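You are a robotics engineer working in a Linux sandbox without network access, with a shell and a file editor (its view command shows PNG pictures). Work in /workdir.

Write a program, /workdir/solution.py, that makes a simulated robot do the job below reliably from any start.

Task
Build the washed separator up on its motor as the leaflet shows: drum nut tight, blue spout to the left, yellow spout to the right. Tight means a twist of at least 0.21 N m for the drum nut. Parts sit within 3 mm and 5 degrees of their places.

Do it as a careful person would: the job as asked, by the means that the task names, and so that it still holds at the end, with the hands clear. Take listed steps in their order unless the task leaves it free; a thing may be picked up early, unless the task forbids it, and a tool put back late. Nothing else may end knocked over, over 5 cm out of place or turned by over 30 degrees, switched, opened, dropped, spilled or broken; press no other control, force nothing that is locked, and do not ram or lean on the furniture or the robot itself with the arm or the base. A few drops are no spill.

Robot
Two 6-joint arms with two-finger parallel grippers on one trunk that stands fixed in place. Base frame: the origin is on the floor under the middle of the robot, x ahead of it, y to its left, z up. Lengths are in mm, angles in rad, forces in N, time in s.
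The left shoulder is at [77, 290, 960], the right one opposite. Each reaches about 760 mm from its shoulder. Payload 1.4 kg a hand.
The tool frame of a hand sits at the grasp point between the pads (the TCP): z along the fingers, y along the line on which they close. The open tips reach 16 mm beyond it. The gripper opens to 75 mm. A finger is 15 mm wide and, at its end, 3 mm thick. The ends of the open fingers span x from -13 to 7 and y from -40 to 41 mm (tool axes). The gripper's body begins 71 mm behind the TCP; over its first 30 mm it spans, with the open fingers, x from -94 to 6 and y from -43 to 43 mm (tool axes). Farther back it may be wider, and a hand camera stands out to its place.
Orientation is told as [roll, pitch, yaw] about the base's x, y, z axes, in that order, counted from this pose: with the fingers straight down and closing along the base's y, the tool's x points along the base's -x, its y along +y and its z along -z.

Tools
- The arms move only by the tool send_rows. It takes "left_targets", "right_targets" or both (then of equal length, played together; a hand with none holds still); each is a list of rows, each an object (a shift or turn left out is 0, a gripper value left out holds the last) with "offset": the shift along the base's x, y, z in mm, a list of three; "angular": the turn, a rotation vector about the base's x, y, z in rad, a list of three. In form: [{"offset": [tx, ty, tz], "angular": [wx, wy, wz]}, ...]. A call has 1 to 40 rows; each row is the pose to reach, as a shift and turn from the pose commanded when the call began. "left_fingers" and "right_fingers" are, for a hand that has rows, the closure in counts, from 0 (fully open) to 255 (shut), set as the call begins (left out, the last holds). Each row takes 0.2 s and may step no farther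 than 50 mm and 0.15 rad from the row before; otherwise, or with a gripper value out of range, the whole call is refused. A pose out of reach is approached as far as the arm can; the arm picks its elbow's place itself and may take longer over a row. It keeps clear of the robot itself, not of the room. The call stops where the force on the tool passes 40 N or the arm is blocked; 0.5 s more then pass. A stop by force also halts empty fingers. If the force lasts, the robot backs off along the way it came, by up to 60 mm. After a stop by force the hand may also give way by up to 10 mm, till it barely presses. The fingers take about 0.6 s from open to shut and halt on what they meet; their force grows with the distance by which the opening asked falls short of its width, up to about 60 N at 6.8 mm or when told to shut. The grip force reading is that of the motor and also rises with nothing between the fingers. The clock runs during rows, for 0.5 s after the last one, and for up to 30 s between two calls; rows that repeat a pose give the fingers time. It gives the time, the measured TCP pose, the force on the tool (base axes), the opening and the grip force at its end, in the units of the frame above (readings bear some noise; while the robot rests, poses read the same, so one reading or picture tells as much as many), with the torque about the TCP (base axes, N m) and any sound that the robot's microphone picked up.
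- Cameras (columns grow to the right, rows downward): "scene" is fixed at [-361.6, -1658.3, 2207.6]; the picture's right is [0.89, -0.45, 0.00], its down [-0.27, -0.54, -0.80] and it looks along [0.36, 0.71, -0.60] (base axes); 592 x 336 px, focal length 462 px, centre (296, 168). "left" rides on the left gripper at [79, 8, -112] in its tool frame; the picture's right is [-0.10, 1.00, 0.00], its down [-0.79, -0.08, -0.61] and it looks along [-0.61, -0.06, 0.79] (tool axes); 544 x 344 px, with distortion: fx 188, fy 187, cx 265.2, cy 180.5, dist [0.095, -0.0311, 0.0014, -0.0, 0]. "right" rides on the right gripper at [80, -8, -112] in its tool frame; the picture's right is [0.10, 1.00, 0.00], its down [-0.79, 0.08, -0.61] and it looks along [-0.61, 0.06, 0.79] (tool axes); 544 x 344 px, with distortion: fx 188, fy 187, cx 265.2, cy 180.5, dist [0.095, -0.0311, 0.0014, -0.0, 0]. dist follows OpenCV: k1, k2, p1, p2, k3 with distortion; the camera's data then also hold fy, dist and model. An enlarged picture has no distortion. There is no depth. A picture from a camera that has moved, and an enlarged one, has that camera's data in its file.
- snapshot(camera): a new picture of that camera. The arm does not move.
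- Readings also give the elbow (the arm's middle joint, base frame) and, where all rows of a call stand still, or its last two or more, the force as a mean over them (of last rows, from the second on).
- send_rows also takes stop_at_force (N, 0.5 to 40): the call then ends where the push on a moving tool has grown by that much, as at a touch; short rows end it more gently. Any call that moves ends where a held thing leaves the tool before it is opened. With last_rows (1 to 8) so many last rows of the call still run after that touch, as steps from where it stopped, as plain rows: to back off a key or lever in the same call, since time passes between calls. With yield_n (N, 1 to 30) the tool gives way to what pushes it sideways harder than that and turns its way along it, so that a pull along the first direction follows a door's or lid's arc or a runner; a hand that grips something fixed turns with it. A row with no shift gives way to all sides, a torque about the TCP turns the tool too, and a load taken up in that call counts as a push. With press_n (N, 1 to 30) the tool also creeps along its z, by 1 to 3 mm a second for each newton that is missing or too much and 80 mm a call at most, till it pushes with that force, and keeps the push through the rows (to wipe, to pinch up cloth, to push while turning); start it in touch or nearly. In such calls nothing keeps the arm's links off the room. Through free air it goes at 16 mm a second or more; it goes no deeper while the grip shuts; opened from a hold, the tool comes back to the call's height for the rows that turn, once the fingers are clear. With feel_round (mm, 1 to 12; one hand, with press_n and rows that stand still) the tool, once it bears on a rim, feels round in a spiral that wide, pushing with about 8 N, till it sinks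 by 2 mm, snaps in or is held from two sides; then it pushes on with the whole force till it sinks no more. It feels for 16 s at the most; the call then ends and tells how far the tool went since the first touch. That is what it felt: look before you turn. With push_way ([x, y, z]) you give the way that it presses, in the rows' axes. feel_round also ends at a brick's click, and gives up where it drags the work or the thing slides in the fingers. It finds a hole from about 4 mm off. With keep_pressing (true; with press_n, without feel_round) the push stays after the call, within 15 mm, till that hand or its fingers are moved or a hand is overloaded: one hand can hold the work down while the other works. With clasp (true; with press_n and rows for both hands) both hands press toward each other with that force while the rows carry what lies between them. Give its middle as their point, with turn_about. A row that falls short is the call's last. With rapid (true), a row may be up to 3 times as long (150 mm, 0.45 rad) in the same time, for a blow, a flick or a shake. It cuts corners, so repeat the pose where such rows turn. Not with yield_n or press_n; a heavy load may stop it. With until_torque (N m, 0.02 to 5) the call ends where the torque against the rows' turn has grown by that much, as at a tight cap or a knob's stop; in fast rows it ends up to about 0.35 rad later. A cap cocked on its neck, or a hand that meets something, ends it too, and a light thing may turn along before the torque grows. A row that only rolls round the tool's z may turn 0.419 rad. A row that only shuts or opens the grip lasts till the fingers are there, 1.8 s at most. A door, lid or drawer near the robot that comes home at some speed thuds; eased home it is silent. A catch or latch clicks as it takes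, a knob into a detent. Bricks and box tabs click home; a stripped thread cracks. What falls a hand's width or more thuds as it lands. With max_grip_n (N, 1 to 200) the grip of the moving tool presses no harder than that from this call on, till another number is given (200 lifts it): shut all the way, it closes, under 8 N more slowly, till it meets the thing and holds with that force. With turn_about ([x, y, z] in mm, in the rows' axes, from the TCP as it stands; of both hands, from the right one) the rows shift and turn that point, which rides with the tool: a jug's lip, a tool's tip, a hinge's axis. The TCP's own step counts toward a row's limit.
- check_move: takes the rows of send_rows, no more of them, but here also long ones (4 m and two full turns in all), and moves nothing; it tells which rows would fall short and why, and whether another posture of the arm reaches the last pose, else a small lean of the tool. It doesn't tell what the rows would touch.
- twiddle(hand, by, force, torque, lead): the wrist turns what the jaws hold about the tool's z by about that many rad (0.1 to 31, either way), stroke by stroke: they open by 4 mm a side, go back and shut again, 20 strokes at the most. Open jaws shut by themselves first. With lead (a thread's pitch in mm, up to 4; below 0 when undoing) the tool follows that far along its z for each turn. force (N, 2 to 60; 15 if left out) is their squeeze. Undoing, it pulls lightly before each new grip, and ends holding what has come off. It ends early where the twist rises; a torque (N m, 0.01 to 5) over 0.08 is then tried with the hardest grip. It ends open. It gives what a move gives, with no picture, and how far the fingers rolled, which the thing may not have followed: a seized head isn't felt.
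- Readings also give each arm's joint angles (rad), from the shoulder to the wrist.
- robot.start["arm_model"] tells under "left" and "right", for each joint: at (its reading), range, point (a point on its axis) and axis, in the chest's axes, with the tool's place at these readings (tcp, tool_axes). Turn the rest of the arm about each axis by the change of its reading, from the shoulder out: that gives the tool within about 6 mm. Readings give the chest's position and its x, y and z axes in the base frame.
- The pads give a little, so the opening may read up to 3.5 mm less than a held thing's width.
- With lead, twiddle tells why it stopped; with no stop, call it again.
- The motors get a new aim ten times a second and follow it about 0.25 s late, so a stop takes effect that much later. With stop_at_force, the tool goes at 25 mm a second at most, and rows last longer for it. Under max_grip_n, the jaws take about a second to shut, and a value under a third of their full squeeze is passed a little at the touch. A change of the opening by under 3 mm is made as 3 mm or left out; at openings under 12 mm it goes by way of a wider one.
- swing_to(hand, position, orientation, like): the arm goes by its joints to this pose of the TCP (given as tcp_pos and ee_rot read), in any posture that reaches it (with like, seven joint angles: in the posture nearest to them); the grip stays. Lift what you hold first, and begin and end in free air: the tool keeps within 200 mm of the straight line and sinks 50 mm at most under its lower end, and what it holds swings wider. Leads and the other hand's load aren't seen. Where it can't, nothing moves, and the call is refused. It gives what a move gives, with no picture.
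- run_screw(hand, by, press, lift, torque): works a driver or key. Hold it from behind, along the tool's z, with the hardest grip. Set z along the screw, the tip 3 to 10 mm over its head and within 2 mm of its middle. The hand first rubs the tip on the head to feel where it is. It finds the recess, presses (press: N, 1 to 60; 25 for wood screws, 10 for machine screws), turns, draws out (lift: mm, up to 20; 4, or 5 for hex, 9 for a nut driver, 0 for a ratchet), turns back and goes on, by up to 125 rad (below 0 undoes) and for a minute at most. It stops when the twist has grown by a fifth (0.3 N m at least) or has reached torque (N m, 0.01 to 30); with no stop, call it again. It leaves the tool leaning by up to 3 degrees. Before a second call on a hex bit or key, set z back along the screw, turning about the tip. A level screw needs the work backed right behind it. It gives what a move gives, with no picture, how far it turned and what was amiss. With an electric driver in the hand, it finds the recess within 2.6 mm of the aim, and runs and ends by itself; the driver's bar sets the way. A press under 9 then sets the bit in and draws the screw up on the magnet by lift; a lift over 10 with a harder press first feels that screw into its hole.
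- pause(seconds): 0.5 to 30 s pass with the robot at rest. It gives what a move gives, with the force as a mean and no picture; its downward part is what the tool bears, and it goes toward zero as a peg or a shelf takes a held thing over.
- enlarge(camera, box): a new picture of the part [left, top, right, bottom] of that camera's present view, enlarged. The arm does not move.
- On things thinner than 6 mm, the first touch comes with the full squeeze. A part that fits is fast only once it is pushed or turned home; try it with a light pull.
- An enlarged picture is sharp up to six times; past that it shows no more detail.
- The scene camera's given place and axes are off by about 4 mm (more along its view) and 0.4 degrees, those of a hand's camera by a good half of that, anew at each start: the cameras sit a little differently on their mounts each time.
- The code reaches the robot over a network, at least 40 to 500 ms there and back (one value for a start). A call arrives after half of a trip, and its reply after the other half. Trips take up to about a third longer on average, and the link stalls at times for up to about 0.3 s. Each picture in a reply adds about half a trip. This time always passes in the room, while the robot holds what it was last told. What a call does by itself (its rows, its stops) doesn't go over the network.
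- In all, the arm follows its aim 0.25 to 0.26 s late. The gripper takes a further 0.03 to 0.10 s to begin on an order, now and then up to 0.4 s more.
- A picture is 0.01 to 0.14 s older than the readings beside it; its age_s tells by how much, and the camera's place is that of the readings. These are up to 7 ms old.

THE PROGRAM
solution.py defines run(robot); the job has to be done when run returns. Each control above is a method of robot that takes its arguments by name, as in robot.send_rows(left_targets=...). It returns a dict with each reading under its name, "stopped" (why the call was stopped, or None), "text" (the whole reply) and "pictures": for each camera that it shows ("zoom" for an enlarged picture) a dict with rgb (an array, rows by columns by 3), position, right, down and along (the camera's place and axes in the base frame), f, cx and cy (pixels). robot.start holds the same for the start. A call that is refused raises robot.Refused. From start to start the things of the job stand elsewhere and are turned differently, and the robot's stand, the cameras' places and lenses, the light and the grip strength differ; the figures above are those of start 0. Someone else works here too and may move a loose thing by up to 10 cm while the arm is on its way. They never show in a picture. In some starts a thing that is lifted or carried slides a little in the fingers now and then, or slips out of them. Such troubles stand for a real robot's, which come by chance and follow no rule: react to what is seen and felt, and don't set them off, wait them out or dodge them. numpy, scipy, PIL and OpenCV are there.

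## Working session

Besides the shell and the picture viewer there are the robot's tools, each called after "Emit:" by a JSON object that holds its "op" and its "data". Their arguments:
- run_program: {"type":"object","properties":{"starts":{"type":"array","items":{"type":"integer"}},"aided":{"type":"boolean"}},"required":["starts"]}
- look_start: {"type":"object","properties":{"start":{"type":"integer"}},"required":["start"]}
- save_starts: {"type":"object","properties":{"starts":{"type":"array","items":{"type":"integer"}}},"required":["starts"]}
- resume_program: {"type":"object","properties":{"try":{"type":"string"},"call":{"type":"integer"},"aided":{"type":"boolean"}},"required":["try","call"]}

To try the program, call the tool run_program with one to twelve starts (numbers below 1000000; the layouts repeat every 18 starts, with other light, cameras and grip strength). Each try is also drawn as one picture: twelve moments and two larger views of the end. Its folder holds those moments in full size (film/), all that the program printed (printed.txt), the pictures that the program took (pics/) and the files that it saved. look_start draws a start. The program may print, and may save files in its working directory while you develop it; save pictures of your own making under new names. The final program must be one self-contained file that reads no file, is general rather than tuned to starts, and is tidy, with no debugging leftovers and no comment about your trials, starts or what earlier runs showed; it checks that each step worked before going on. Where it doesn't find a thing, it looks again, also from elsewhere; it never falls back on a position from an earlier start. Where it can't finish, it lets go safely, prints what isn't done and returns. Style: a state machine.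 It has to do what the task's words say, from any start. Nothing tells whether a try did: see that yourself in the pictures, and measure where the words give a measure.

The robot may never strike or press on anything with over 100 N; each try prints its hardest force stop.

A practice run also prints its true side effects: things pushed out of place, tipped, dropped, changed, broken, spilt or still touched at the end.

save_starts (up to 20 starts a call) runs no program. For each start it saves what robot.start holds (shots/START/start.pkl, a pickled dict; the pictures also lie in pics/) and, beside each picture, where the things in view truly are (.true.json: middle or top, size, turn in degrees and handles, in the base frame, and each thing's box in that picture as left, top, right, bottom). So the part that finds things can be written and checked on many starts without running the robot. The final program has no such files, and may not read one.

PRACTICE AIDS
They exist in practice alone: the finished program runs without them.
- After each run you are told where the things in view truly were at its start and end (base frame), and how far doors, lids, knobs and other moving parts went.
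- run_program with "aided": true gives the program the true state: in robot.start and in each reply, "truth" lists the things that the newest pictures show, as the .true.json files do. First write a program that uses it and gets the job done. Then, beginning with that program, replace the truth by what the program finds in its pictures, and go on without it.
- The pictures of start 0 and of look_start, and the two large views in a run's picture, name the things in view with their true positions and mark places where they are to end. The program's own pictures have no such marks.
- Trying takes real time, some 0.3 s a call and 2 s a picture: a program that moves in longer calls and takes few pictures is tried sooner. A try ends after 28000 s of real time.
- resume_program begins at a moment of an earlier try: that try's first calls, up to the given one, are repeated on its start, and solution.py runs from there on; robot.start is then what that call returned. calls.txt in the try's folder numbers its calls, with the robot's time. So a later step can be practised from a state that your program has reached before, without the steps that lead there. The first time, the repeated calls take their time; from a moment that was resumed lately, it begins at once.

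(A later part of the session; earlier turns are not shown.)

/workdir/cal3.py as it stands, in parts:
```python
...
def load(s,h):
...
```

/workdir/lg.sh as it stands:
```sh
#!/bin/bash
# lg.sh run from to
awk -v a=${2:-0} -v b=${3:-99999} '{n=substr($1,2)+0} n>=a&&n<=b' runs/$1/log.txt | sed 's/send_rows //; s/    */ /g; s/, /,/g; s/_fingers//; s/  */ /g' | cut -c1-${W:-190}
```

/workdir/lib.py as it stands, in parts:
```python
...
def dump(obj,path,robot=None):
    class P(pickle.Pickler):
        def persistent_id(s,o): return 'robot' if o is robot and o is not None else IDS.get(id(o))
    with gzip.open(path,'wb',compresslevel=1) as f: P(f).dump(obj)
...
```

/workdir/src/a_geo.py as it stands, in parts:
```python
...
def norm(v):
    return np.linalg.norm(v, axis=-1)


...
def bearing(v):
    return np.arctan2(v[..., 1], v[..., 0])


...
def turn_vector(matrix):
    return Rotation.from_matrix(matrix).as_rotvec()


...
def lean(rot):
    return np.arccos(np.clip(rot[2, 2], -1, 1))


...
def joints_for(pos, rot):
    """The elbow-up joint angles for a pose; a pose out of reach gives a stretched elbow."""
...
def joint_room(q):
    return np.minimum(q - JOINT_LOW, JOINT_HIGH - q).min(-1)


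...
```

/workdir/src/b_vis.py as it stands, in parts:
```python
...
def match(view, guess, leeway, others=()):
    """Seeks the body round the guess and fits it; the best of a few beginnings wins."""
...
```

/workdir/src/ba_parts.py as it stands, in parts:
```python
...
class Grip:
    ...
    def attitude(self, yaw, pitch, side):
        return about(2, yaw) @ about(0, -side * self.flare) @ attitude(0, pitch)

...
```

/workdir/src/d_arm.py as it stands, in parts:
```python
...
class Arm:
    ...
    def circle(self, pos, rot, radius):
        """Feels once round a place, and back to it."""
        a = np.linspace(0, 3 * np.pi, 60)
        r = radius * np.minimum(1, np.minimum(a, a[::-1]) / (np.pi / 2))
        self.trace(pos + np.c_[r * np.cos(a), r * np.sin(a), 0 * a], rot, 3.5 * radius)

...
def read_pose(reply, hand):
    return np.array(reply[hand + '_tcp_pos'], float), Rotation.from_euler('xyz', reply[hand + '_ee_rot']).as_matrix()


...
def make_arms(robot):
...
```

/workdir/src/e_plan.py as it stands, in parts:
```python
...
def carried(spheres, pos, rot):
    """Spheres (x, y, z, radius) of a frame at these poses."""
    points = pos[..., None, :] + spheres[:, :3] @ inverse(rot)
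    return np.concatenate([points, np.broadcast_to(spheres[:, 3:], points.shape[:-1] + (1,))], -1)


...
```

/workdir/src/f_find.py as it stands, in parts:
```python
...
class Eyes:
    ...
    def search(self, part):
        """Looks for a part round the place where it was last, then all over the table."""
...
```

View /workdir/v/a.png

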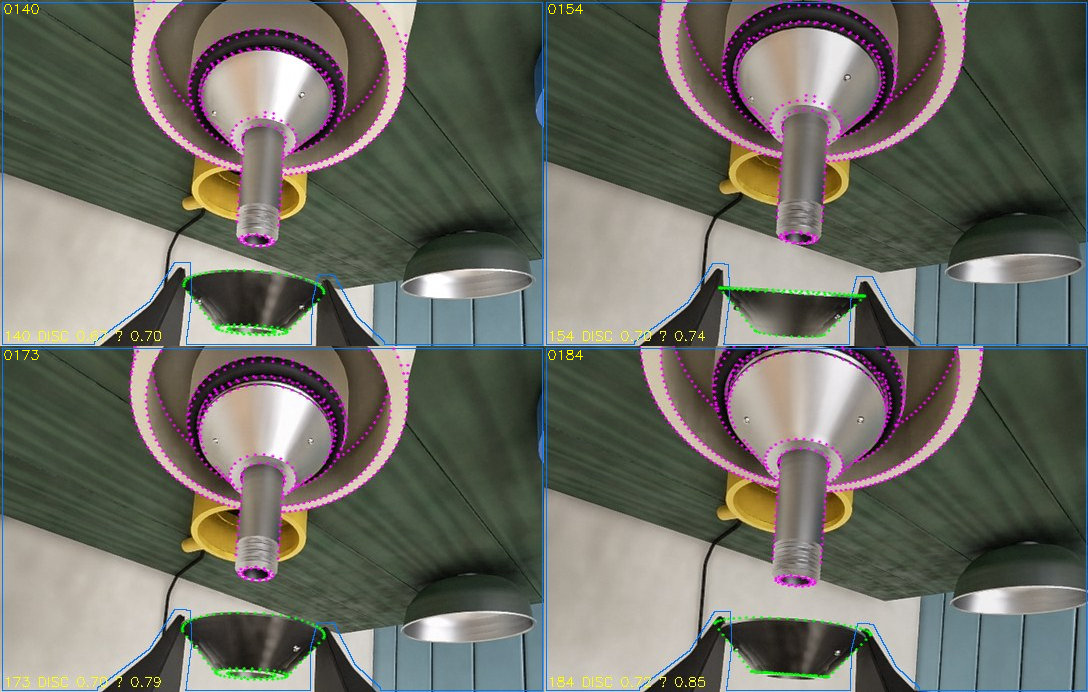

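```bash
cd /workdir; cat > al.py <<'E'
import re,sys,glob,numpy as np
for d in sorted(glob.glob('/workdir/runs/'+sys.argv[1]+'*')):
    L=open(d+'/log.txt').read().split('\n'); prev=None; print('##',d)
    for i,l in enumerate(L):
        m=re.match(r'\[(\d+) \S+ == (\w+) (.*?) believed \[(.*?)\] true \[(.*?)\] z\[(.*?)\] tilt (\S+) yaw (\S+)',l.replace(', ',','))
        if not m: continue
        n,st,name=m.group(1,2,3); b=np.array(m.group(4).split(),float); t=np.array(m.group(5).split(','),float); z=np.array(m.group(6).split(','),float)
        if 'spout' in name: t[:2]-=39.2*np.array([np.cos(np.radians(float(m.group(8)))),np.sin(np.radians(float(m.group(8))))])
        e=(np.r_[t[:2],z[0]]-b).round(0)
        if st=='grasp': first=True; g=e
        if st=='align': a=e; tl=m.group(7)
        if st in('insert','set_down') and first:
            first=False
            h=[x for x in L[max(i-6,0):i] if ' held ' in x]
            print(n,name[-8:].ljust(8),'grasp',g,'before',a,'after',e,'tilt',tl,re.sub(r'\s+',' ',h[-1].split(name)[1]) if h else '')
E
python3 al.py 030 | sed 's/\. / /g; s/\.\]/]/g; s/  */ /g' | cut -c1-130
```

```text
## /workdir/runs/030_start0
75 rum base grasp [0 0 1] before [ 1 -1 -1] after [ 0 -0 -1] tilt 2 0.87 [ 0.26 -0.06 -0.41] [ 1.07 -0.5 ]
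98 ber ring grasp [-1 -0 2] before [-2 -0 0] after [-2 -1 -0] tilt 2 1.0 [ 0.63 -0.01 0.28] [-1.73 1.37]
121 one disc grasp [-1 -0 2] before [-1 1 2] after [0 1 1] tilt 1 0.84 [-0.94 0 1.5 ] [1.02 2.57]
140 one disc grasp [-1 -1 1] before [-1 -1 2] after [4 3 1] tilt 0 0.81 [-4.29 -0.29 4.97] [2.85 2.78]
173 one disc grasp [-2 1 2] before [-1 -1 2] after [8 7 1] tilt 1 0.79 [-8.81 -0.65 9.14] [5.04 4.7 ]
238 one disc grasp [-1 1 -0] before [-1 -0 -1] after [-1 -1 0] tilt 1 0.87 [-0.61 0.05 -0.43] [ 0.49 -0.24]
257 one disc grasp [-1 0 2] before [-3 -1 -0] after [0 0 1] tilt 1 0.84 [-3.49 0.07 1.78] [1.79 2.89]
279 one disc grasp [-1 0 1] before [-1 -1 2] after [1 0 2] tilt 0 0.82 [-1.95 -0.05 1.7 ] [2.13 2.56]
299 ing disc grasp [0 0 2] before [-1 -1 1] after [-0 -0 1] tilt 0 0.92 [-0.94 -0.21 0.51] [-0.26 0.03]
321 um cover grasp [-0 0 2] before [-1 -1 -1] after [-0 -1 0] tilt 1 0.87 [-1.08 -0.43 -0.66] [0.96 0.06]
513 ue spout grasp [ 0 -0 1] before [-1 0 -1] after [-0 -0 -1] tilt 1 0.9 [-0.58 -0.13 0.6 ] [1.17 0.67]
534 ow spout grasp [-0 -1 2] before [-2 2 -2] after [ 1 2 -3] tilt 2 0.98 [-0.15 -0.41 2.33] [1.67 1.18]
554 ow spout grasp [1 0 2] before [ 0 -1 -1] after [-0 -1 -2] tilt 1 0.96 [0.19 0.43 0.53] [-0.18 -0.98]
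581 chamber grasp [ 1 -0 2] before [ 0 -1 0] after [ 0 -0 1] tilt 1 0.84 [ 0.14 0.06 -0.43] [ 1.03 -0.24]
608 float grasp [-2 1 2] before [-4 -2 1] after [-3 -3 1] tilt 1 0.68 [-0.16 0.02 0.43] [-1.89 -1.62]
## /workdir/runs/030_start1
80 rum base grasp [0 0 2] before [ 0 -0 1] after [-0 0 1] tilt 2 0.91 [ 0.28 -0.02 -0.27] [ 1.16 -0.78]
103 ber ring grasp [-0 2 3] before [-2 -1 2] after [-2 -3 1] tilt 1 0.99 [ 1.19 -0.04 -0.12] [-0.48 -1.27]
127 one disc grasp [-1 0 1] before [ 1 -0 2] after [ 2 -0 0] tilt 0 0.83 [ 0.12 -0.53 1.78] [-0.18 0.94]
147 one disc grasp [-1 0 2] before [-1 2 2] after [0 1 0] tilt 2 0.83 [0.29 0.3 2.36] [3.22 3.19]
169 one disc grasp [-1 0 1] before [0 2 1] after [-2 -0 2] tilt 0 0.76 [ 1.56 0.46 -1.15] [-1.38 0.39]
189 one disc grasp [ 0 -0 2] before [0 2 1] after [0 3 1] tilt 0 0.84 [0.21 0.07 0.41] [ 0.15 -0.24]
210 one disc grasp [1 3 2] before [1 0 3] after [ 2 0 -0] tilt 1 0.79 [ 0.92 -0.42 2.98] [0.51 0.93]
236 one disc grasp [-1 0 2] before [-1 0 1] after [-3 -2 1] tilt 0 0.76 [ 0.94 0.42 -0.54] [-1.36 -0.43]
261 ing disc grasp [-2 0 2] before [-3 -2 -3] after [-0 -0 0] tilt 1 0.92 [-4.91 -0.21 1.74] [0.12 0.72]
286 um cover grasp [0 0 2] before [0 1 1] after [-0 1 1] tilt 1 0.83 [ 0.68 -0.3 0.08] [0.54 0.02]
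572 ue spout grasp [ 1 -1 2] before [-0 1 -1] after [ 0 1 -3] tilt 2 0.95 [ 0.17 -0.32 1.55] [0.94 1.19]
598 ow spout grasp [ 0 -0 2] before [-2 5 -2] after [ 1 2 -5] tilt 3 0.93 [-1.27 -0.88 5.09] [2.54 1.43]
615 ow spout grasp [0 1 2] before [-0 1 -0] after [-0 -0 -2] tilt 1 0.97 [-0.92 0.54 1.6 ] [-0.15 -1.1 ]
641 chamber grasp [ 1 -1 1] before [-0 -1 -0] after [-1 -1 -0] tilt 1 0.84 [ 0.41 0.05 -0.05] [ 0.54 -0.2 ]
662 float grasp [0 2 2] before [-3 2 1] after [-2 2 1] tilt 0 0.84 [-0.46 -0.05 -0.03] [-1.95 0.46]
686 ilk bowl grasp [-0 1 2] before [ 2 -6 1] after [-2 -2 -2] tilt 2 0.69 [5.51 1.53 0.32] [-1.68 -1.4 ]
707 ilk plug grasp [-1 4 2] before [-4 2 3] after [-2 2 3] tilt 1 0.92 [ 0.35 -1.35 1.14] [1.05 0.58]
## /workdir/runs/030_start2
83 rum base grasp [-0 -1 2] before [-1 1 -0] after [-2 1 0] tilt 2 0.78 [ 0.59 -0.16 -0.2 ] [ 0.74 -0.67]
105 ber ring grasp [2 2 1] before [-2 -0 -2] after [-4 -2 -1] tilt 4 0.99 [-0.24 0.18 -1.84] [ 3.1 -2.18]
127 one disc grasp [-1 1 -1] before [-0 -1 -1] after [-2 0 -1] tilt 0 0.73 [ 1.67 -0.09 -0.93] [ 0.32 -1.04]
166 one disc grasp [-0 0 1] before [-2 -0 -1] after [-3 -2 -1] tilt 2 0.67 [-0.06 -0.09 -1 ] [ 1.48 -0.61]
191 one disc grasp [-0 1 1] before [-2 -1 0] after [7 5 1] tilt 0 0.73 [-8.61 -0.27 6.5 ] [6.82 3.99]
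261 one disc grasp [0 1 0] before [-2 2 2] after [5 6 1] tilt 1 0.75 [-6.84 -0.17 6.04] [6.21 4.7 ]
318 one disc grasp [-1 -0 1] before [ 0 -0 1] after [ 1 -1 -2] tilt 1 0.72 [1.09 0.32 1.52] [ 0.97 -1.08]
340 one disc grasp [1 0 1] before [-0 2 1] after [-3 0 1] tilt 0 0.68 [ 1.51 -0.09 -1.45] [-0.04 0.15]
364 ing disc grasp [-0 2 1] before [-2 0 0] after [0 0 0] tilt 0 0.91 [-3.33 -0.07 1.08] [0.01 0.13]
396 um cover grasp [3 1 1] before [-0 1 -1] after [0 1 0] tilt 1 0.71 [-0.86 -0.53 -0.97] [ 0.98 -0.02]
590 ue spout grasp [-0 -1 -0] before [-0 0 2] after [0 0 0] tilt 1 0.93 [ 0.43 -0.23 0.97] [ 0.09 -0.7 ]
612 ow spout grasp [-0 -1 0] before [ 1 2 -0] after [ 1 2 -2] tilt 1 0.91 [ 1.22 -0.31 0.49] [1.55 0.7 ]
642 chamber grasp [-1 0 0] before [ 1 -0 -1] after [ 1 -0 -2] tilt 1 0.88 [ 0.44 -0.12 0.16] [ 1.22 -0.33]
667 float grasp [ 0 -1 1] before [-1 1 -1] after [-2 -2 -1] tilt 1 0.71 [ 0.87 0.06 -1.76] [-2.1 -1.85]
## /workdir/runs/030_start3
93 rum base grasp [ 2 -0 -1] before [ 2 2 -3] after [ 2 1 -3] tilt 2 0.9 [-0.06 0.25 -0.55] [ 1.07 -0.56]
119 ber ring grasp [ 2 -0 1] before [ 0 -0 -1] after [-0 -2 -1] tilt 1 0.98 [-0.11 0.49 -0.52] [ 1.36 -0.77]
144 one disc grasp [ 2 1 -0] before [ 1 -0 -2] after [ 2 -1 -2] tilt 1 0.83 [-0.58 0.19 -1.44] [ 0.55 -0.61]
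167 one disc grasp [ 1 0 -0] before [ 0 1 -3] after [-1 -1 -3] tilt 2 0.72 [-0.46 0.03 -0.99] [1.17 1.32]
187 one disc grasp [ 1 0 -0] before [2 1 0] after [ 0 -1 -1] tilt 0 0.72 [ 0.8 -0.05 -0.78] [ 0.07 -0.15]
226 one disc grasp [ 2 1 -1] before [ 1 1 -1] after [ 2 -0 -2] tilt 1 0.82 [-0.52 0.37 1.63] [-0.07 -0.78]
243 one disc grasp [ 1 0 -1] before [ 1 -0 2] after [ 1 -1 -1] tilt 0 0.92 [1.39 0.12 2.12] [-0.13 -0.01]
268 one disc grasp [ 2 1 -0] before [ 0 1 -1] after [-1 -1 -2] tilt 0 0.75 [ 0.31 0.06 -1.18] [0.01 0.13]
291 ing disc grasp [ 0 0 -0] before [-1 -0 -0] after [ 1 -0 -1] tilt 0 0.91 [-2.27 0.21 1.61] [-0.14 -0.24]
343 um cover grasp [ 1 -1 -1] before [ 0 -0 -2] after [ 0 -1 -2] tilt 1 0.91 [-0.36 -0.01 -0.19] [0.59 0.04]
## /workdir/runs/030_start5
85 rum base grasp [1 1 0] before [ 1 1 -1] after [ 1 1 -1] tilt 1 0.9 [ 0.81 -0.08 -0.31] [0.35 0.16]
106 ber ring grasp [ 0 -1 2] before [-3 -1 1] after [ 0 -2 -0] tilt 2 0.98 [ 0.64 -0.03 0.69] [ 1.5 -1.57]
126 one disc grasp [-1 1 0] before [1 0 4] after [-0 0 1] tilt 0 0.88 [2.92 0.17 2.88] [ 0.32 -0.49]
144 one disc grasp [0 2 2] before [1 0 3] after [-1 1 1] tilt 0 0.87 [ 2.78 -0.02 1.12] [ 0.25 -0.02]
162 one disc grasp [1 1 3] before [-1 0 5] after [-1 0 1] tilt 1 0.93 [1.92 0.01 2.66] [0.84 0.29]
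182 one disc grasp [-0 1 2] before [-2 0 2] after [-0 -0 1] tilt 0 0.72 [-0.21 -0.01 1.49] [ 2.71 -1.67]
199 one disc grasp [0 0 2] before [1 0 3] after [0 0 1] tilt 0 0.89 [1.27 0.16 1.42] [ 0.48 -0.62]
215 one disc grasp [1 0 2] before [ 1 -0 3] after [ 0 -0 1] tilt 0 0.91 [1.03 0.02 2.05] [ 0.64 -0.23]
232 ing disc grasp [-1 2 3] before [-3 1 1] after [-1 1 0] tilt 1 0.87 [-1.32 -0.4 1.33] [0.35 0.7 ]
## /workdir/runs/030_start8
90 rum base grasp [-2 1 1] before [-2 -0 -1] after [-2 -0 -0] tilt 2 0.77 [-0.11 0.15 -0.13] [ 1.25 -0.64]
116 ber ring grasp [-1 1 1] before [-2 0 -4] after [-5 -3 -4] tilt 6 0.96 [ 0.61 0.74 -3.39] [-0.48 -6.37]
```

```bash
cd /workdir/runs; for s in 0 1 2 3 5 8; do python3 - <<E
import glob,os
f=sorted(glob.glob('030_start$s/s/*'),key=os.path.getmtime); t0=os.path.getmtime(f[0])
print($s,[(os.path.basename(x)[:4],int(os.path.getmtime(x)-t0)) for x in f[::len(f)//7]+f[-1:]], int(t0-os.path.getmtime(sorted(glob.glob('030_start$s/v/*'))[0])))
E
done; head -30 030_start1/calls.txt; ls 030_start1 ; du -sh 030_start1; df -h /workdir | tail -1; nproc
```

```text
0 [('0061', 0), ('0138', 140), ('0221', 428), ('0288', 580), ('0370', 834), ('0502', 2093), ('0572', 2220), ('0815', 2652), ('0943', 2894)] 102
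1 [('0068', 0), ('0145', 142), ('0219', 288), ('0297', 478), ('0421', 1258), ('0570', 2379), ('0641', 2502), ('0707', 2630), ('0716', 2656)] 107
2 [('0072', 0), ('0148', 167), ('0226', 412), ('0309', 704), ('0395', 904), ('0506', 1708), ('0609', 2469), ('0682', 2651), ('0737', 2775)] 130
3 [('0084', 0), ('0142', 107), ('0197', 234), ('0243', 335), ('0305', 484), ('0363', 642), ('0444', 1323), ('0555', 2099), ('0555', 2099)] 142
5 [('0072', 0), ('0114', 74), ('0149', 140), ('0182', 202), ('0214', 269), ('0249', 341), ('0281', 383), ('0319', 430), ('0325', 444)] 116
8 [('0081', 0), ('0085', 7), ('0089', 16), ('0100', 31), ('0103', 36), ('0108', 44), ('0114', 57), ('0116', 61), ('0116', 61), ('0121', 76)] 137
1 2.8 s send_rows
2 4.8 s send_rows
3 5.0 s snapshot
4 5.8 s enlarge
5 9.0 s send_rows
6 12.0 s send_rows
7 12.1 s snapshot
8 13.0 s enlarge
9 14.3 s send_rows
10 14.4 s snapshot
11 14.8 s enlarge
12 15.0 s enlarge
13 16.8 s send_rows
14 16.9 s snapshot
15 17.3 s enlarge
16 17.6 s enlarge
17 20.9 s send_rows
18 23.9 s send_rows
19 24.1 s snapshot
20 24.4 s enlarge
21 27.5 s send_rows
22 31.9 s send_rows
23 31.9 s enlarge
24 32.1 s enlarge
25 34.1 s send_rows
26 34.2 s enlarge
27 36.2 s send_rows
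28 36.3 s enlarge
29 38.5 s send_rows
30 38.6 s enlarge
calls.txt
film
film.png
log.txt
pics
printed.txt
s
solution.py
v
245M	030_start1
/dev/vda        252G  4.2G   77G   6% /
2
```

```bash
cd /workdir; W=200 ./lg.sh 030_start5 240 275; W=200 ./lg.sh 030_start8 108 135 | grep -v '\] [lr] [0-9]* '
```

```text
[240 354s] l 12 {'left': 82} -> [213.8,73.8,841.5] F [-0.1,-0.4,0.5] M [0.04,0.0,0.05] open 51.0 0.1 
[241 354s] fit COVER sup 0.93 col 0.75 n 301 at [208. 64.2 728.9] d [-0.1 -0.8 0.8] tilt [0. 0.1] sd [0.07 0.1 0.14]
[242 356s] l 5 -> [212.2,74.0,813.6] F [1.0,0.6,2.1] M [-0.01,0.01,0.02] open 51.0 0.2 
[243 356s] fit COVER sup 0.95 col 0.75 n 334 at [208.2 64.5 728.3] d [ 0.2 0.3 -0.6] tilt [-0. 0.1] sd [0.06 0.09 0.1 ]
[243 356s] == grasp drum cover believed [208.2 64.5 728.3] true [208.0,65.0,754.0] z[730.0,778.0] tilt 0 yaw -139.0
[244 357s] l 6 -> [212.2,73.4,813.2] F [0.5,0.0,0.3] M [0.05,0.02,0.06] open 51.0 0.1 
[245 358s] l 2 -> [212.2,73.4,813.2] F [0.2,0.3,1.4] M [0.0,0.03,0.04] open 51.0 0.0 
[246 359s] l 2 -> [212.2,73.4,813.2] F [0.5,0.1,0.4] M [0.05,0.03,-0.01] open 51.0 0.0 
[247 360s] l 2 -> [212.2,73.4,813.1] F [0.0,-0.1,0.8] M [0.0,0.09,-0.03] open 51.0 0.1 
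[248 361s] l 2 -> [212.2,73.4,813.1] F [0.4,-0.8,-0.3] M [0.04,0.07,-0.04] open 51.0 0.0 
[249 362s] l 1 {'max_grip_n': 60,'left': 255} -> [211.4,73.8,811.8] F [-0.3,0.3,-0.1] M [-0.03,0.04,-0.02] open 0.0 42.8 
[249 362s] TROUBLE the drum cover is not in the hand
[249 362s] == recover drum cover believed [207. 65.3 726.9] true [208.0,65.0,754.0] z[730.0,778.0] tilt 0 yaw -139.0
[250 364s] l 5 -> [211.5,75.9,838.5] F [0.1,0.6,-0.2] M [-0.02,0.01,-0.01] open 0.0 42.5 
[250 364s] == choose drum cover believed [445.6 199.6 728.1] true [208.0,65.0,754.0] z[730.0,778.0] tilt 0 yaw -139.0
[250 364s] == search drum cover believed [445.4 199.6 728.2] true [208.0,65.0,754.0] z[730.0,778.0] tilt 0 yaw -139.0
[251 366s] l 5 {'left': 0} -> [204.3,103.2,924.1] F [-0.5,0.9,-1.0] M [-0.01,-0.05,0.04] open 75.0 0.1 
[253 366s] fit COVER sup 0.92 col 0.69 n 365 at [209. 64.5 729. ] d [ 1.4 -1.8 -3.7] tilt [-0.1 0.1] sd [0.07 0.09 0.18]
[253 366s] == choose drum cover believed [207.9 66.8 737.1] true [208.0,65.0,754.0] z[730.0,778.0] tilt 0 yaw -139.0
[253 366s] plan drum cover left 0 (-60,12) (-15,12) 0.6 
[253 366s] == approach drum cover believed [207.9 66.8 737.1] true [208.0,65.0,754.0] z[730.0,778.0] tilt 0 yaw -139.0
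[254 368s] l 5 {'left': 82} -> [210.2,77.9,846.6] F [0.6,-0.8,-0.5] M [0.03,0.05,-0.01] open 51.0 0.1 
[255 368s] fit COVER sup 0.94 col 0.75 n 297 at [208.4 64.6 729.3] d [ 0.5 -2.2 -7.8] tilt [-0. 0.1] sd [0.07 0.11 0.15]
[256 370s] l 5 -> [210.4,75.6,817.3] F [0.5,0.6,0.6] M [-0.03,0.01,-0.01] open 51.0 0.0 
[257 370s] fit COVER sup 0.95 col 0.75 n 337 at [208.2 64.8 728.8] d [-0.2 0.1 -0.5] tilt [-0. 0.] sd [0.06 0.09 0.1 ]
[257 370s] == grasp drum cover believed [208.2 64.8 728.8] true [208.0,65.0,754.0] z[730.0,778.0] tilt 0 yaw -139.0
[258 372s] l 6 -> [210.4,75.6,817.3] F [0.8,0.6,0.5] M [0.0,0.01,0.01] open 51.0 0.0 
[259 372s] l 2 -> [210.3,75.6,817.3] F [1.0,0.0,1.0] M [0.0,-0.02,-0.03] open 51.0 0.0 
[260 373s] l 2 -> [210.3,75.6,817.2] F [0.4,0.0,0.2] M [-0.02,0.02,0.0] open 51.0 0.1 
[261 374s] l 2 -> [210.3,75.7,817.2] F [-0.3,0.5,0.1] M [0.0,0.01,-0.03] open 51.0 0.0 
[262 375s] l 2 -> [210.2,75.7,817.2] F [1.0,0.0,1.2] M [-0.01,0.02,-0.01] open 51.0 0.2 
[263 377s] l 1 {'max_grip_n': 60,'left': 255} -> [209.8,75.6,815.7] F [0.1,-1.4,0.5] M [-0.03,-0.02,-0.01] open 0.0 46.5 
[263 377s] TROUBLE the drum cover is not in the hand
[263 377s] == recover drum cover believed [206.9 64.5 727.2] true [208.0,65.0,754.0] z[730.0,778.0] tilt 0 yaw -139.0
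[264 378s] l 5 -> [210.3,77.5,843.2] F [0.2,0.5,0.8] M [-0.04,0.0,-0.01] open 0.0 46.6 
[264 378s] == choose drum cover believed [445.5 199.6 728.1] true [208.0,65.0,754.0] z[730.0,778.0] tilt 0 yaw -139.0
[264 378s] == search drum cover believed [445.5 199.6 728.1] true [208.0,65.0,754.0] z[730.0,778.0] tilt 0 yaw -139.0
[265 380s] l 5 {'left': 0} -> [204.2,101.9,922.8] F [-1.3,0.1,-1.6] M [-0.02,-0.05,0.01] open 74.4 0.0 
[267 380s] fit COVER sup 0.92 col 0.69 n 367 at [209.3 64.3 729.2] d [ 0.1 -0.3 0.4] tilt [-0.1 0.1] sd [0.06 0.09 0.17]
[267 380s] == choose drum cover believed [209.3 64. 728.1] true [208.0,65.0,754.0] z[730.0,778.0] tilt 0 yaw -139.0
[267 380s] plan drum cover left 0 (-60,12) (-15,12) 0.6 
[267 380s] == approach drum cover believed [209.3 64. 728.1] true [208.0,65.0,754.0] z[730.0,778.0] tilt 0 yaw -139.0
[268 383s] l 5 {'left': 82} -> [211.9,74.1,839.4] F [-0.1,-0.4,0.6] M [0.0,0.0,0.0] open 50.4 0.1 
[269 383s] fit COVER sup 0.94 col 0.75 n 305 at [208.1 64.7 728.8] d [-1.2 0.7 0.7] tilt [-0. 0.] sd [0.07 0.1 0.14]
[270 385s] l 5 -> [211.6,74.2,814.5] F [0.2,-0.4,0.5] M [0.0,-0.01,-0.01] open 50.4 0.2 
[271 385s] fit COVER sup 0.95 col 0.75 n 333 at [207.9 65.2 728.3] d [-0.2 0.4 -0.5] tilt [-0. 0.] sd [0.06 0.09 0.1 ]
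[271 385s] == grasp drum cover believed [207.9 65.2 728.3] true [208.0,65.0,754.0] z[730.0,778.0] tilt 0 yaw -139.0
[272 386s] l 6 -> [211.5,74.2,814.6] F [0.6,0.4,0.1] M [-0.02,0.01,0.03] open 50.4 0.0 
[273 387s] l 2 -> [211.5,74.2,814.6] F [0.4,-0.4,1.1] M [0.0,0.01,0.02] open 50.4 0.1 
[274 388s] l 2 -> [211.5,74.3,814.5] F [-0.1,0.6,-0.1] M [0.04,-0.01,-0.01] open 50.4 0.0 
[275 389s] l 2 -> [211.5,74.3,814.5] F [0.6,-1.0,1.1] M [0.0,0.02,0.0] open 50.4 0.2 
[108 158s] fit RING sup 1.00 col 0.93 n 340 at [ 557.6 -295.4 748.7] d [ 0.3 -0.4 -0.1] tilt [0.2 0.1] sd [0.11 0.07 0.04]
[108 158s] == grasp rubber ring believed [ 557.6 -295.4 748.7] true [557.0,-294.0,752.0] z[750.0,754.0] tilt 0 yaw -92.0
[113 167s] == carry rubber ring believed [ 558.1 -296.2 773.1] true [559.0,-295.0,778.0] z[772.0,783.0] tilt 4 yaw -93.0
[114 171s] == align rubber ring believed [545.3 150.7 921.1] true [543.0,151.0,924.0] z[917.0,931.0] tilt 6 yaw -72.0
[116 171s] fit RING sup 0.70 col 0.10 n 187 at [548.8 154.1 922.1] d [ 3.1 2.7 -0.7] tilt [ 0.8 -4. ] sd [1.45 3.04 0.52]
[116 171s] held rubber ring 0.96 [ 0.61 0.74 -3.39] [-0.48 -6.37]
[116 171s] fit STACK sup 0.87 col 0.91 n 523 at [547.7 149.7 728.7] d [ 1.4 -0.7 0.3] tilt [0.1 0.5] sd [0.19 0.22 0.09]
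[116 171s] == insert rubber ring believed [547.6 153.7 921. ] true [543.0,151.0,924.0] z[917.0,931.0] tilt 6 yaw -72.0
[116 171s] TROUBLE a pose is out of reach
[116 171s] == recover rubber ring believed [547.6 153.7 921. ] true [543.0,151.0,924.0] z[917.0,931.0] tilt 6 yaw -72.0
[116 171s] == carry rubber ring believed [547.6 153.7 921. ] true [543.0,151.0,924.0] z[917.0,931.0] tilt 6 yaw -72.0
[116 171s] TROUBLE a pose is out of reach
[116 171s] == recover rubber ring believed [547.6 153.7 921. ] true [543.0,151.0,924.0] z[917.0,931.0] tilt 6 yaw -72.0
[116 171s] == carry rubber ring believed [547.6 153.7 921. ] true [543.0,151.0,924.0] z[917.0,931.0] tilt 6 yaw -72.0
[116 171s] TROUBLE a pose is out of reach
[116 171s] == recover rubber ring believed [547.6 153.7 921. ] true [543.0,151.0,924.0] z[917.0,931.0] tilt 6 yaw -72.0
[116 171s] == carry rubber ring believed [547.6 153.7 921. ] true [543.0,151.0,924.0] z[917.0,931.0] tilt 6 yaw -72.0
[116 171s] TROUBLE a pose is out of reach
[116 171s] == recover rubber ring believed [547.6 153.7 921. ] true [543.0,151.0,924.0] z[917.0,931.0] tilt 6 yaw -72.0
[116 171s] == carry rubber ring believed [547.6 153.7 921. ] true [543.0,151.0,924.0] z[917.0,931.0] tilt 6 yaw -72.0
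[116 171s] TROUBLE a pose is out of reach
[116 171s] == recover rubber ring believed [547.6 153.7 921. ] true [543.0,151.0,924.0] z[917.0,931.0] tilt 6 yaw -72.0
[116 171s] == carry rubber ring believed [547.6 153.7 921. ] true [543.0,151.0,924.0] z[917.0,931.0] tilt 6 yaw -72.0
[116 171s] TROUBLE a pose is out of reach
[116 171s] == give_up rubber ring believed [547.6 153.7 921. ] true [543.0,151.0,924.0] z[917.0,931.0] tilt 6 yaw -72.0
```

```bash
cd /workdir; cp solution.py dev_solution.py; cat > solution.py <<'E'
exec(open('/workdir/dev.py').read())
def run(robot):
    cal,arms=make_arms(robot)
    arm=arms['left']
    p0,r0=read_pose(robot.start,'left')
    def chk(pos,rot):
        up=pos+np.array([0,0,120])
        rows=[{'offset':(p-p0).tolist(),'angular':turn_vector(rot@r0.T).tolist()} for p in np.linspace(up,pos,7)]
        r=robot.check_move(left_targets=rows)
        return r
    for pos,yaw,pitch in [((212,73,780),-60,12),((212,73,780),-30,12),((212,73,780),-60,30),((212,73,780),-90,12),((250,73,780),-60,12),((212,130,780),-45,12),((212,200,780),-30,12)]:
        r=chk(np.array(pos,float),attitude(yaw*DEG,pitch*DEG))
        print(pos,yaw,pitch,joints_for(np.array(pos)-arm.foot,attitude(yaw*DEG,pitch*DEG)).round(2),r['text'][:700], [k for k in r if k not in('text',)][:8])
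    print(arm.foot, robot.start['arm_model']['left']['range'])
E
```

```text
(no output)
```

Emit:
{"op": "run_program", "data": {"starts": [5]}}

```text
start 5: the program ran to its end; ended at 2 s after 7 calls; force stops 0; side effects: none; picture: runs/031_start5/film.png
truly, at the start (base frame, mm): drum base middle [331.0, 241.0, 771.0], turned -1.0 degrees; rubber ring middle [521.0, -214.0, 752.0], turned -92.0 degrees; cone disc middle [444.0, 53.0, 758.0], turned -92.0 degrees; cone disc middle [441.0, -35.0, 758.0], turned -92.0 degrees; cone disc middle [437.0, -123.0, 758.0], turned -92.0 degrees; cone disc middle [433.0, -211.0, 758.0], turned -92.0 degrees; cone disc middle [532.0, 49.0, 758.0], turned -92.0 degrees; cone disc middle [528.0, -38.0, 758.0], turned -92.0 degrees; dividing disc middle [525.0, -126.0, 763.0], turned -92.0 degrees; drum cover middle [208.0, 65.0, 754.0], turned -139.0 degrees; skim milk spout middle [313.0, 405.0, 747.0], turned 91.0 degrees; cream spout middle [504.0, 386.0, 755.0], turned -179.0 degrees; float chamber middle [317.0, 591.0, 751.0], turned 105.0 degrees; float middle [326.0, 25.0, 741.0], turned 101.0 degrees; milk bowl middle [565.0, 612.0, 769.0], turned -164.0 degrees; milk plug middle [339.0, -207.0, 780.0], turned -70.0 degrees
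truly, at the end (base frame, mm): drum base middle [331.0, 241.0, 771.0], turned -1.0 degrees; rubber ring middle [521.0, -214.0, 752.0], turned -92.0 degrees; cone disc middle [444.0, 53.0, 758.0], turned -92.0 degrees; cone disc middle [441.0, -35.0, 758.0], turned -92.0 degrees; cone disc middle [437.0, -123.0, 758.0], turned -92.0 degrees; cone disc middle [433.0, -211.0, 758.0], turned -92.0 degrees; cone disc middle [532.0, 49.0, 758.0], turned -92.0 degrees; cone disc middle [528.0, -38.0, 758.0], turned -92.0 degrees; dividing disc middle [525.0, -126.0, 763.0], turned -92.0 degrees; drum cover middle [208.0, 65.0, 754.0], turned -139.0 degrees; skim milk spout middle [313.0, 405.0, 747.0], turned 91.0 degrees; cream spout middle [504.0, 386.0, 755.0], turned -179.0 degrees; float chamber middle [317.0, 591.0, 751.0], turned 105.0 degrees; float middle [326.0, 25.0, 741.0], turned 101.0 degrees; milk bowl middle [565.0, 612.0, 769.0], turned -164.0 degrees; milk plug middle [339.0, -207.0, 780.0], turned -70.0 degrees
(212, 73, 780) -60 12 [-0.98  0.3   2.35  0.28 -0.01 -0.06] left hand would fall short: row 5, 6, 7 (row 5: the arm would meet the robot's body; short by 16.0 mm and 0.0 rad; no clear posture reaches the last pose from here; it does with the tool turned by [-0.262, 0.436, -0.105] rad about the base axes) ['stopped', 'left hand would fall short', 'pictures']
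(212, 73, 780) -30 12 [-0.97  0.3   2.35  0.3   0.09  0.44] every row is in reach ['stopped', 'every row is in reach', 'pictures']
(212, 73, 780) -60 30 [-0.97  0.13  2.68 -0.19 -0.04 -0.07] left hand would fall short: row 4, 5, 6, 7 (row 4: the arm would meet the robot's body; short by 6.0 mm and 0.0 rad; no clear posture reaches the last pose from here; it does with the tool turned by [-0.227, 0.384, -0.262] rad about the base axes) ['stopped', 'left hand would fall short', 'pictures']
(212, 73, 780) -90 12 [-1.    0.3   2.35  0.32 -0.11 -0.56] left hand would fall short: row 5, 6, 7 (row 5: the arm would meet the robot's body; short by 21.0 mm and 0.0 rad; no clear posture reaches the last pose from here; it does with the tool turned by [0.0, 0.262, -0.052] rad about the base axes) ['stopped', 'left hand would fall short', 'pictures']
(250, 73, 780) -60 12 [-0.88  0.37  2.25  0.32 -0.03 -0.16] every row is in reach ['stopped', 'every row is in reach', 'pictures']
(212, 130, 780) -45 12 [-0.84  0.16  2.54  0.23  0.01  0.05] left hand would fall short: row 5, 6, 7 (row 5: the arm would meet the robot's body; short by 5.0 mm and 0.0 rad; no clear posture reaches the last pose from here; it does with the tool turned by [-0.175, 0.175, -0.052] rad about the base axes) ['stopped', 'left hand would fall short', 'pictures']
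(212, 200, 780) -30 12 [-0.58  0.    2.72  0.21  0.01  0.05] left hand would fall short: row 2, 3, 4, 5, 6, 7 (row 2: the arm would meet the robot's body; short by 15.0 mm and 0.0 rad; another posture of the arm reaches the last pose) ['stopped', 'left hand would fall short', 'pictures']
[ 60.1 300.  959.9] [[-2.58309, 3.01942], [-1.53589, 2.05949], [0.0, 0.0], [0.03491, 3.05433], [-1.53589, 1.53589], [0.03491, 3.10669], [-2.05949, 2.05949]]
```

```bash
cd /workdir; ls runs/031_start5/film | head -20; python3 -c "
import cv2
im=cv2.imread('runs/031_start5/film.png'); print(im.shape)
cv2.imwrite('v/a.png',im[-int(im.shape[0]*0.42):])"
```

```text
00_0s.png
01_0s.png
02_0s.png
03_0s.png
04_0s.png
05_0s.png
06_2s.png
07_2s.png
08_2s.png
09_2s.png
10_2s.png
11_2s.png
(1000, 1280, 3)
```

View /workdir/v/a.png

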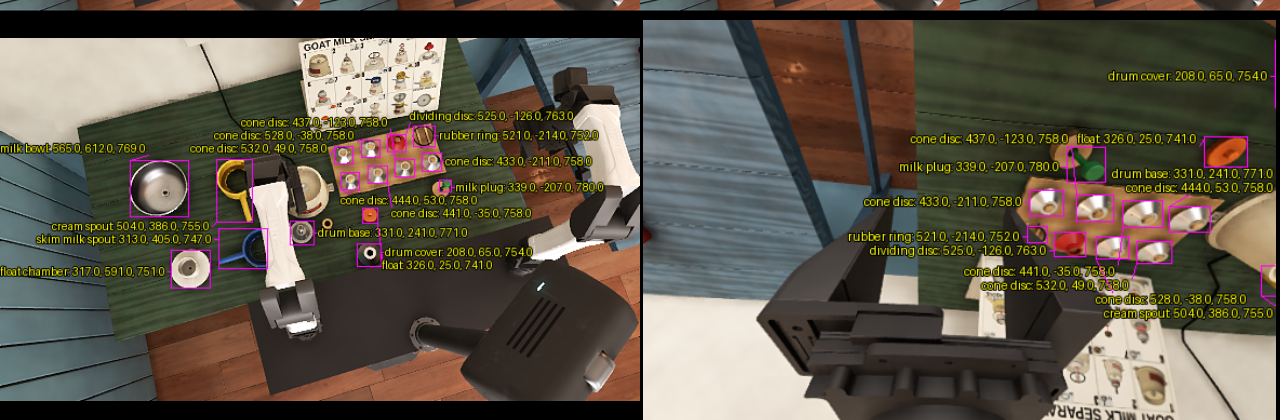

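```bash
cd /workdir; cat > solution.py <<'E'
exec(open('/workdir/dev.py').read())
import re
def run(robot):
    cal,arms=make_arms(robot); rng=np.random.default_rng(1); out=[]
    for n in range(6000):
        if len(out)>=260: break
        hand=HANDS[n%2]; arm=arms[hand]
        p0,r0=read_pose(robot.start,hand)
        pos=np.array([rng.uniform(150,290),rng.uniform(-80,640)*np.sign(arm.foot[1]),0]); yaw=bearing(pos-arm.foot)+rng.uniform(-.9,.9); rot=attitude(yaw,rng.uniform(0,.6))
        zs=np.arange(900,735,-5.)
        P=pos+zs[:,None]*UP; q=joints_for(P-arm.foot,rot)
        if joint_room(q).min()<0.03: continue
        rows=[{'offset':(p-p0).tolist(),'angular':turn_vector(rot@r0.T).tolist()} for p in P]
        t=robot.check_move(**{hand+'_targets':rows})['text']
        out.append((hand,P,rot,q,t))
    pickle.dump((out,{h:arms[h].foot for h in HANDS}),open('/workdir/body.pkl','wb'))
E
```

```text
(no output)
```

Emit:
{"op": "run_program", "data": {"starts": [5], "aided": true}}

```text
start 5: the program ran to its end; ended at 59 s after 260 calls; force stops 0; side effects: none; picture: runs/032_start5/film.png
truly, at the start (base frame, mm): drum base middle [331.0, 241.0, 771.0], turned -1.0 degrees; rubber ring middle [521.0, -214.0, 752.0], turned -92.0 degrees; cone disc middle [444.0, 53.0, 758.0], turned -92.0 degrees; cone disc middle [441.0, -35.0, 758.0], turned -92.0 degrees; cone disc middle [437.0, -123.0, 758.0], turned -92.0 degrees; cone disc middle [433.0, -211.0, 758.0], turned -92.0 degrees; cone disc middle [532.0, 49.0, 758.0], turned -92.0 degrees; cone disc middle [528.0, -38.0, 758.0], turned -92.0 degrees; dividing disc middle [525.0, -126.0, 763.0], turned -92.0 degrees; drum cover middle [208.0, 65.0, 754.0], turned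 -139.0 degrees; skim milk spout middle [313.0, 405.0, 747.0], turned 91.0 degrees; cream spout middle [504.0, 386.0, 755.0], turned -179.0 degrees; float chamber middle [317.0, 591.0, 751.0], turned 105.0 degrees; float middle [326.0, 25.0, 741.0], turned 101.0 degrees; milk bowl middle [565.0, 612.0, 769.0], turned -164.0 degrees; milk plug middle [339.0, -207.0, 780.0], turned -70.0 degrees
truly, at the end (base frame, mm): drum base middle [331.0, 241.0, 771.0], turned -1.0 degrees; rubber ring middle [521.0, -214.0, 752.0], turned -92.0 degrees; cone disc middle [444.0, 53.0, 758.0], turned -92.0 degrees; cone disc middle [441.0, -35.0, 758.0], turned -92.0 degrees; cone disc middle [437.0, -123.0, 758.0], turned -92.0 degrees; cone disc middle [433.0, -211.0, 758.0], turned -92.0 degrees; cone disc middle [532.0, 49.0, 758.0], turned -92.0 degrees; cone disc middle [528.0, -38.0, 758.0], turned -92.0 degrees; dividing disc middle [525.0, -126.0, 763.0], turned -92.0 degrees; drum cover middle [208.0, 65.0, 754.0], turned -139.0 degrees; skim milk spout middle [313.0, 405.0, 747.0], turned 91.0 degrees; cream spout middle [504.0, 386.0, 755.0], turned -179.0 degrees; float chamber middle [317.0, 591.0, 751.0], turned 105.0 degrees; float middle [326.0, 25.0, 741.0], turned 101.0 degrees; milk bowl middle [565.0, 612.0, 769.0], turned -164.0 degrees; milk plug middle [339.0, -207.0, 780.0], turned -70.0 degrees
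```

```bash
cd /workdir; cat > body.py <<'E'
exec(open('lib.py').read())
import re
out,feet=pickle.load(open('body.pkl','rb'))
X=[];Y=[]
rows=[]
for hand,P,rot,q,t in out:
    m=re.search(r'\(row (\d+): (.*?);',t)
    k=int(m.group(1))-1 if m else len(P)
    if m and 'body' not in m.group(2): print(t[:200]); continue
    if m: 
        cam=P[k]+rot@np.array([-87,0,122]); rows.append((cam[1],cam[0],cam[2],k,bearing(rot[:,1])/DEG-90,lean(rot)/DEG,hand[0]))
    for j in range(0,min(k+1,len(P))): X.append((P[j],rot)); Y.append(j==k)
print(len(rows),len(out))
for r in sorted(rows)[::3]: print(np.round(r[:6]),r[6])
S=np.array([carried(BODY_SPHERES,p,r) for p,r in X]); Y=np.array(Y)
best=[]
for xm in range(90,160,4):
  for zt in range(860,900,4):
    for ym in (380,400,420,440,460,500):
        d=np.maximum(np.stack([S[...,0]-xm,abs(S[...,1])-ym,S[...,2]-zt],-1),0); g=(norm(d)-S[...,3]).min(1)
        best.append((g[Y].std(),xm,zt,ym,g[Y].mean(),g[Y].max(),g[Y].min(),g[~Y].min()))
for b in sorted(best)[:8]: print(np.round(b,1))
E
python3 body.py
```

```text
140 260
[-431.  144.  871.   27.   -5.    9.] r
[-422.  104.  870.   28.  -51.    7.] r
[-409.   71.  880.   25.  -39.   10.] r
[-390.  136.  873.   22.  -44.   21.] r
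[-358.  144.  870.   26.  -75.   12.] r
[-275.  158.  869.   28.   47.    8.] r
[-241.  190.  939.   16.   72.    2.] r
[-203.  161.  870.   23.   39.   20.] r
[-191.  109.  899.   19.   29.   16.] r
[-179.  112.  871.   28.   -3.    7.] r
[-164.  109.  987.    6.   35.    3.] r
[-154.  225.  929.    6. -242.   31.] r
[-139.  146.  873.   23.   31.   19.] r
[-134.  130.  913.    8.   59.   34.] r
[-120.   60.  958.    6.   37.   18.] r
[-113.  116.  873.   29.   25.    2.] r
[-108.  264.  861.   19. -252.   33.] r
[-100.  143.  871.   17.   38.   32.] r
[-86. 125. 955.   6.  56.  20.] r
[-84. 109. 971.   6.  55.  12.] r
[-70. 134. 963.   8.  53.  11.] r
[-60.  61. 927.   6.  32.  32.] r
[-32. 133. 869.  29. -20.   5.] l
[-11.  99. 897.  15.  33.  26.] r
[ -1.  72. 917.  11. -24.  26.] l
[ 15. 141. 870.  28.  21.   7.] r
[ 22. 132. 873.  21. -11.  23.] l
[  25.  215.  975.    6. -100.   10.] l
[ 47. 169. 863.  28.   9.  11.] r
[ 67. 132. 871.  19. -24.  29.] l
[ 86. 150. 872.  30. -34.   0.] l
[ 94. 149. 869.  22. -39.  23.] l
[100. 173. 955.   6. -96.  20.] l
[123.  88. 988.   6. -27.   2.] l
[134. 117. 869.  26.   8.  13.] l
[150.  77. 956.   6. -51.  20.] l
[ 176.  249.  911.   12. -107.   26.] l
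[187. 165. 870.  30.  -5.   2.] l
[193. 114. 912.  20. -27.   6.] l
[223. 156. 962.   6. -72.  17.] l
[255. 198. 907.  17. -78.  17.] l
[335. 183. 984.   6.  79.   5.] l
[384. 167. 871.  23.  66.  19.] l
[393.  95. 880.  28.  39.   1.] l
[422. 155. 871.  30.  -2.   1.] l
[429.  80. 871.  22.  41.  22.] l
[433. 128. 870.  26.  46.  13.] l
[ 26.8 158.  896.  400.    1.4  69.7 -27.  -27. ]
[ 26.9 154.  896.  400.    2.5  71.3 -27.  -27. ]
[ 26.9 150.  896.  400.    3.8  73.1 -27.  -27. ]
[ 27.  146.  896.  400.    5.2  75.  -27.  -27. ]
[ 27.1 142.  896.  400.    6.8  77.1 -27.  -27. ]
[ 27.2 138.  896.  400.    8.7  79.2 -27.  -27. ]
[ 27.2 154.  896.  380.    5.3  74.1 -27.  -27. ]
[ 27.2 158.  896.  380.    4.3  72.2 -27.  -27. ]
```

```bash
cd /workdir; cat > body.py <<'E'
exec(open('lib.py').read())
import re
out,feet=pickle.load(open('body.pkl','rb'))
n=0
for hand,P,rot,q,t in out:
    m=re.search(r'\(row (\d+): (.*?);',t)
    k=int(m.group(1))-1 if m else len(P)-1
    cam=P[k]+rot@np.array([-87,0,122]); 
    if m and k<12 and n<12: n+=1; print(hand,P[k].round(),cam.round(),q[k].round(2),t[25:50],t[t.find('(row'):][:100])
im=np.full((900,900,3),255,np.uint8)
for hand,P,rot,q,t in out:
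    m=re.search(r'\(row (\d+): (.*?);',t)
    k=int(m.group(1))-1 if m else len(P)-1
    cam=P[k]+rot@np.array([-87,0,122])
    col=(0,0,255) if m and k!=6 else (255,0,0) if m else (0,160,0)
    cv2.circle(im,(int(cam[0]*2.5),int((1020-cam[2])*2)),3,col,-1)
    cv2.circle(im,(int(abs(cam[1])*1.3),int(900-cam[0]*1.5)),3,col,-1)
for x in range(0,350,50): cv2.putText(im,str(x),(int(x*2.5),12),0,.4,0); cv2.putText(im,str(x),(860,int(900-x*1.5)),0,.4,0)
for z in range(820,1020,20): cv2.putText(im,str(z),(0,int((1020-z)*2)),0,.4,0)
for y in range(0,700,100): cv2.putText(im,str(y),(int(y*1.3),895),0,.4,0)
cv2.imwrite('v/a.png',im)
E
python3 body.py
```

```text
right [188.  75. 870.] [180. -55. 944.] [1.22 0.34 1.89 0.5  0.12 0.26] rt: row 7, 8, 9, 10, 11,  (row 7: the arm would meet the robot's body; short by 7.0 mm and 0.0 rad; no clear posture reaches t
left [152. 139. 870.] [ 49. 155. 977.] [-0.98 -0.23  2.46  0.81  0.12  0.82] t: row 7, 8, 9, 10, 11, 1 (row 7: the arm would meet the robot's body; short by 7.0 mm and 0.0 rad; no clear posture reaches t
left [155.  54. 870.] [ 77. 150. 956.] [-1.22 -0.08  2.35  0.55  0.11  0.31] t: row 7, 8, 9, 10, 11, 1 (row 7: the arm would meet the robot's body; short by 7.0 mm and 0.0 rad; no clear posture reaches t
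right [156. -46. 870.] [  60. -120.  958.] [ 1.23 -0.01  2.28  0.6  -0.17 -0.55] rt: row 7, 8, 9, 10, 11,  (row 7: the arm would meet the robot's body; short by 7.0 mm and 0.0 rad; no clear posture reaches t
right [ 186. -110.  870.] [ 109. -164.  987.] [ 0.93  0.04  2.23  0.82 -0.02 -0.33] rt: row 7, 8, 9, 10, 11,  (row 7: the arm would meet the robot's body; short by 7.0 mm and 0.0 rad; no clear posture reaches t
left [153. -21. 870.] [179.  90. 967.] [-1.29  0.26  1.96  0.7  -0.12 -0.49] t: row 7, 8, 9, 10, 11, 1 (row 7: the arm would meet the robot's body; short by 7.0 mm and 0.0 rad; no clear posture reaches t
left [180.  19. 870.] [ 96.  45. 992.] [-1.07  0.32  1.9   0.92  0.    0.77] t: row 7, 8, 9, 10, 11, 1 (row 7: the arm would meet the robot's body; short by 6.0 mm and 0.0 rad; no clear posture reaches t
right [201.  38. 870.] [188. -52. 990.] [1.2  0.56 1.54 1.01 0.01 0.23] rt: row 7, 8, 9, 10, 11,  (row 7: the arm would meet the robot's body; short by 6.0 mm and 0.0 rad; no clear posture reaches t
left [160. -22. 870.] [173. 100. 955.] [-1.25  0.2   2.05  0.58 -0.14 -0.41] t: row 7, 8, 9, 10, 11, 1 (row 7: the arm would meet the robot's body; short by 8.0 mm and 0.0 rad; no clear posture reaches t
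right [ 203. -369.  890.] [ 122. -330. 1010.] [-0.45 -0.23  2.39  0.96 -0.   -0.  ] rt: row 3, 4, 5, 6, 7, 8, (row 3: the arm would meet the robot's body; short by 6.0 mm and 0.0 rad; no clear posture reaches t
right [185.   8. 870.] [ 133. -107.  951.] [ 1.19  0.14  2.13  0.49 -0.02 -0.04] rt: row 7, 8, 9, 10, 11,  (row 7: the arm would meet the robot's body; short by 7.0 mm and 0.0 rad; no clear posture reaches t
right [200.  17. 860.] [134. -70. 963.] [ 1.15  0.36  1.87  0.72 -0.04 -0.22] rt: row 9, 10, 11, 12, 13 (row 9: the arm would meet the robot's body; short by 3.0 mm and 0.0 rad; no clear posture reaches t
```

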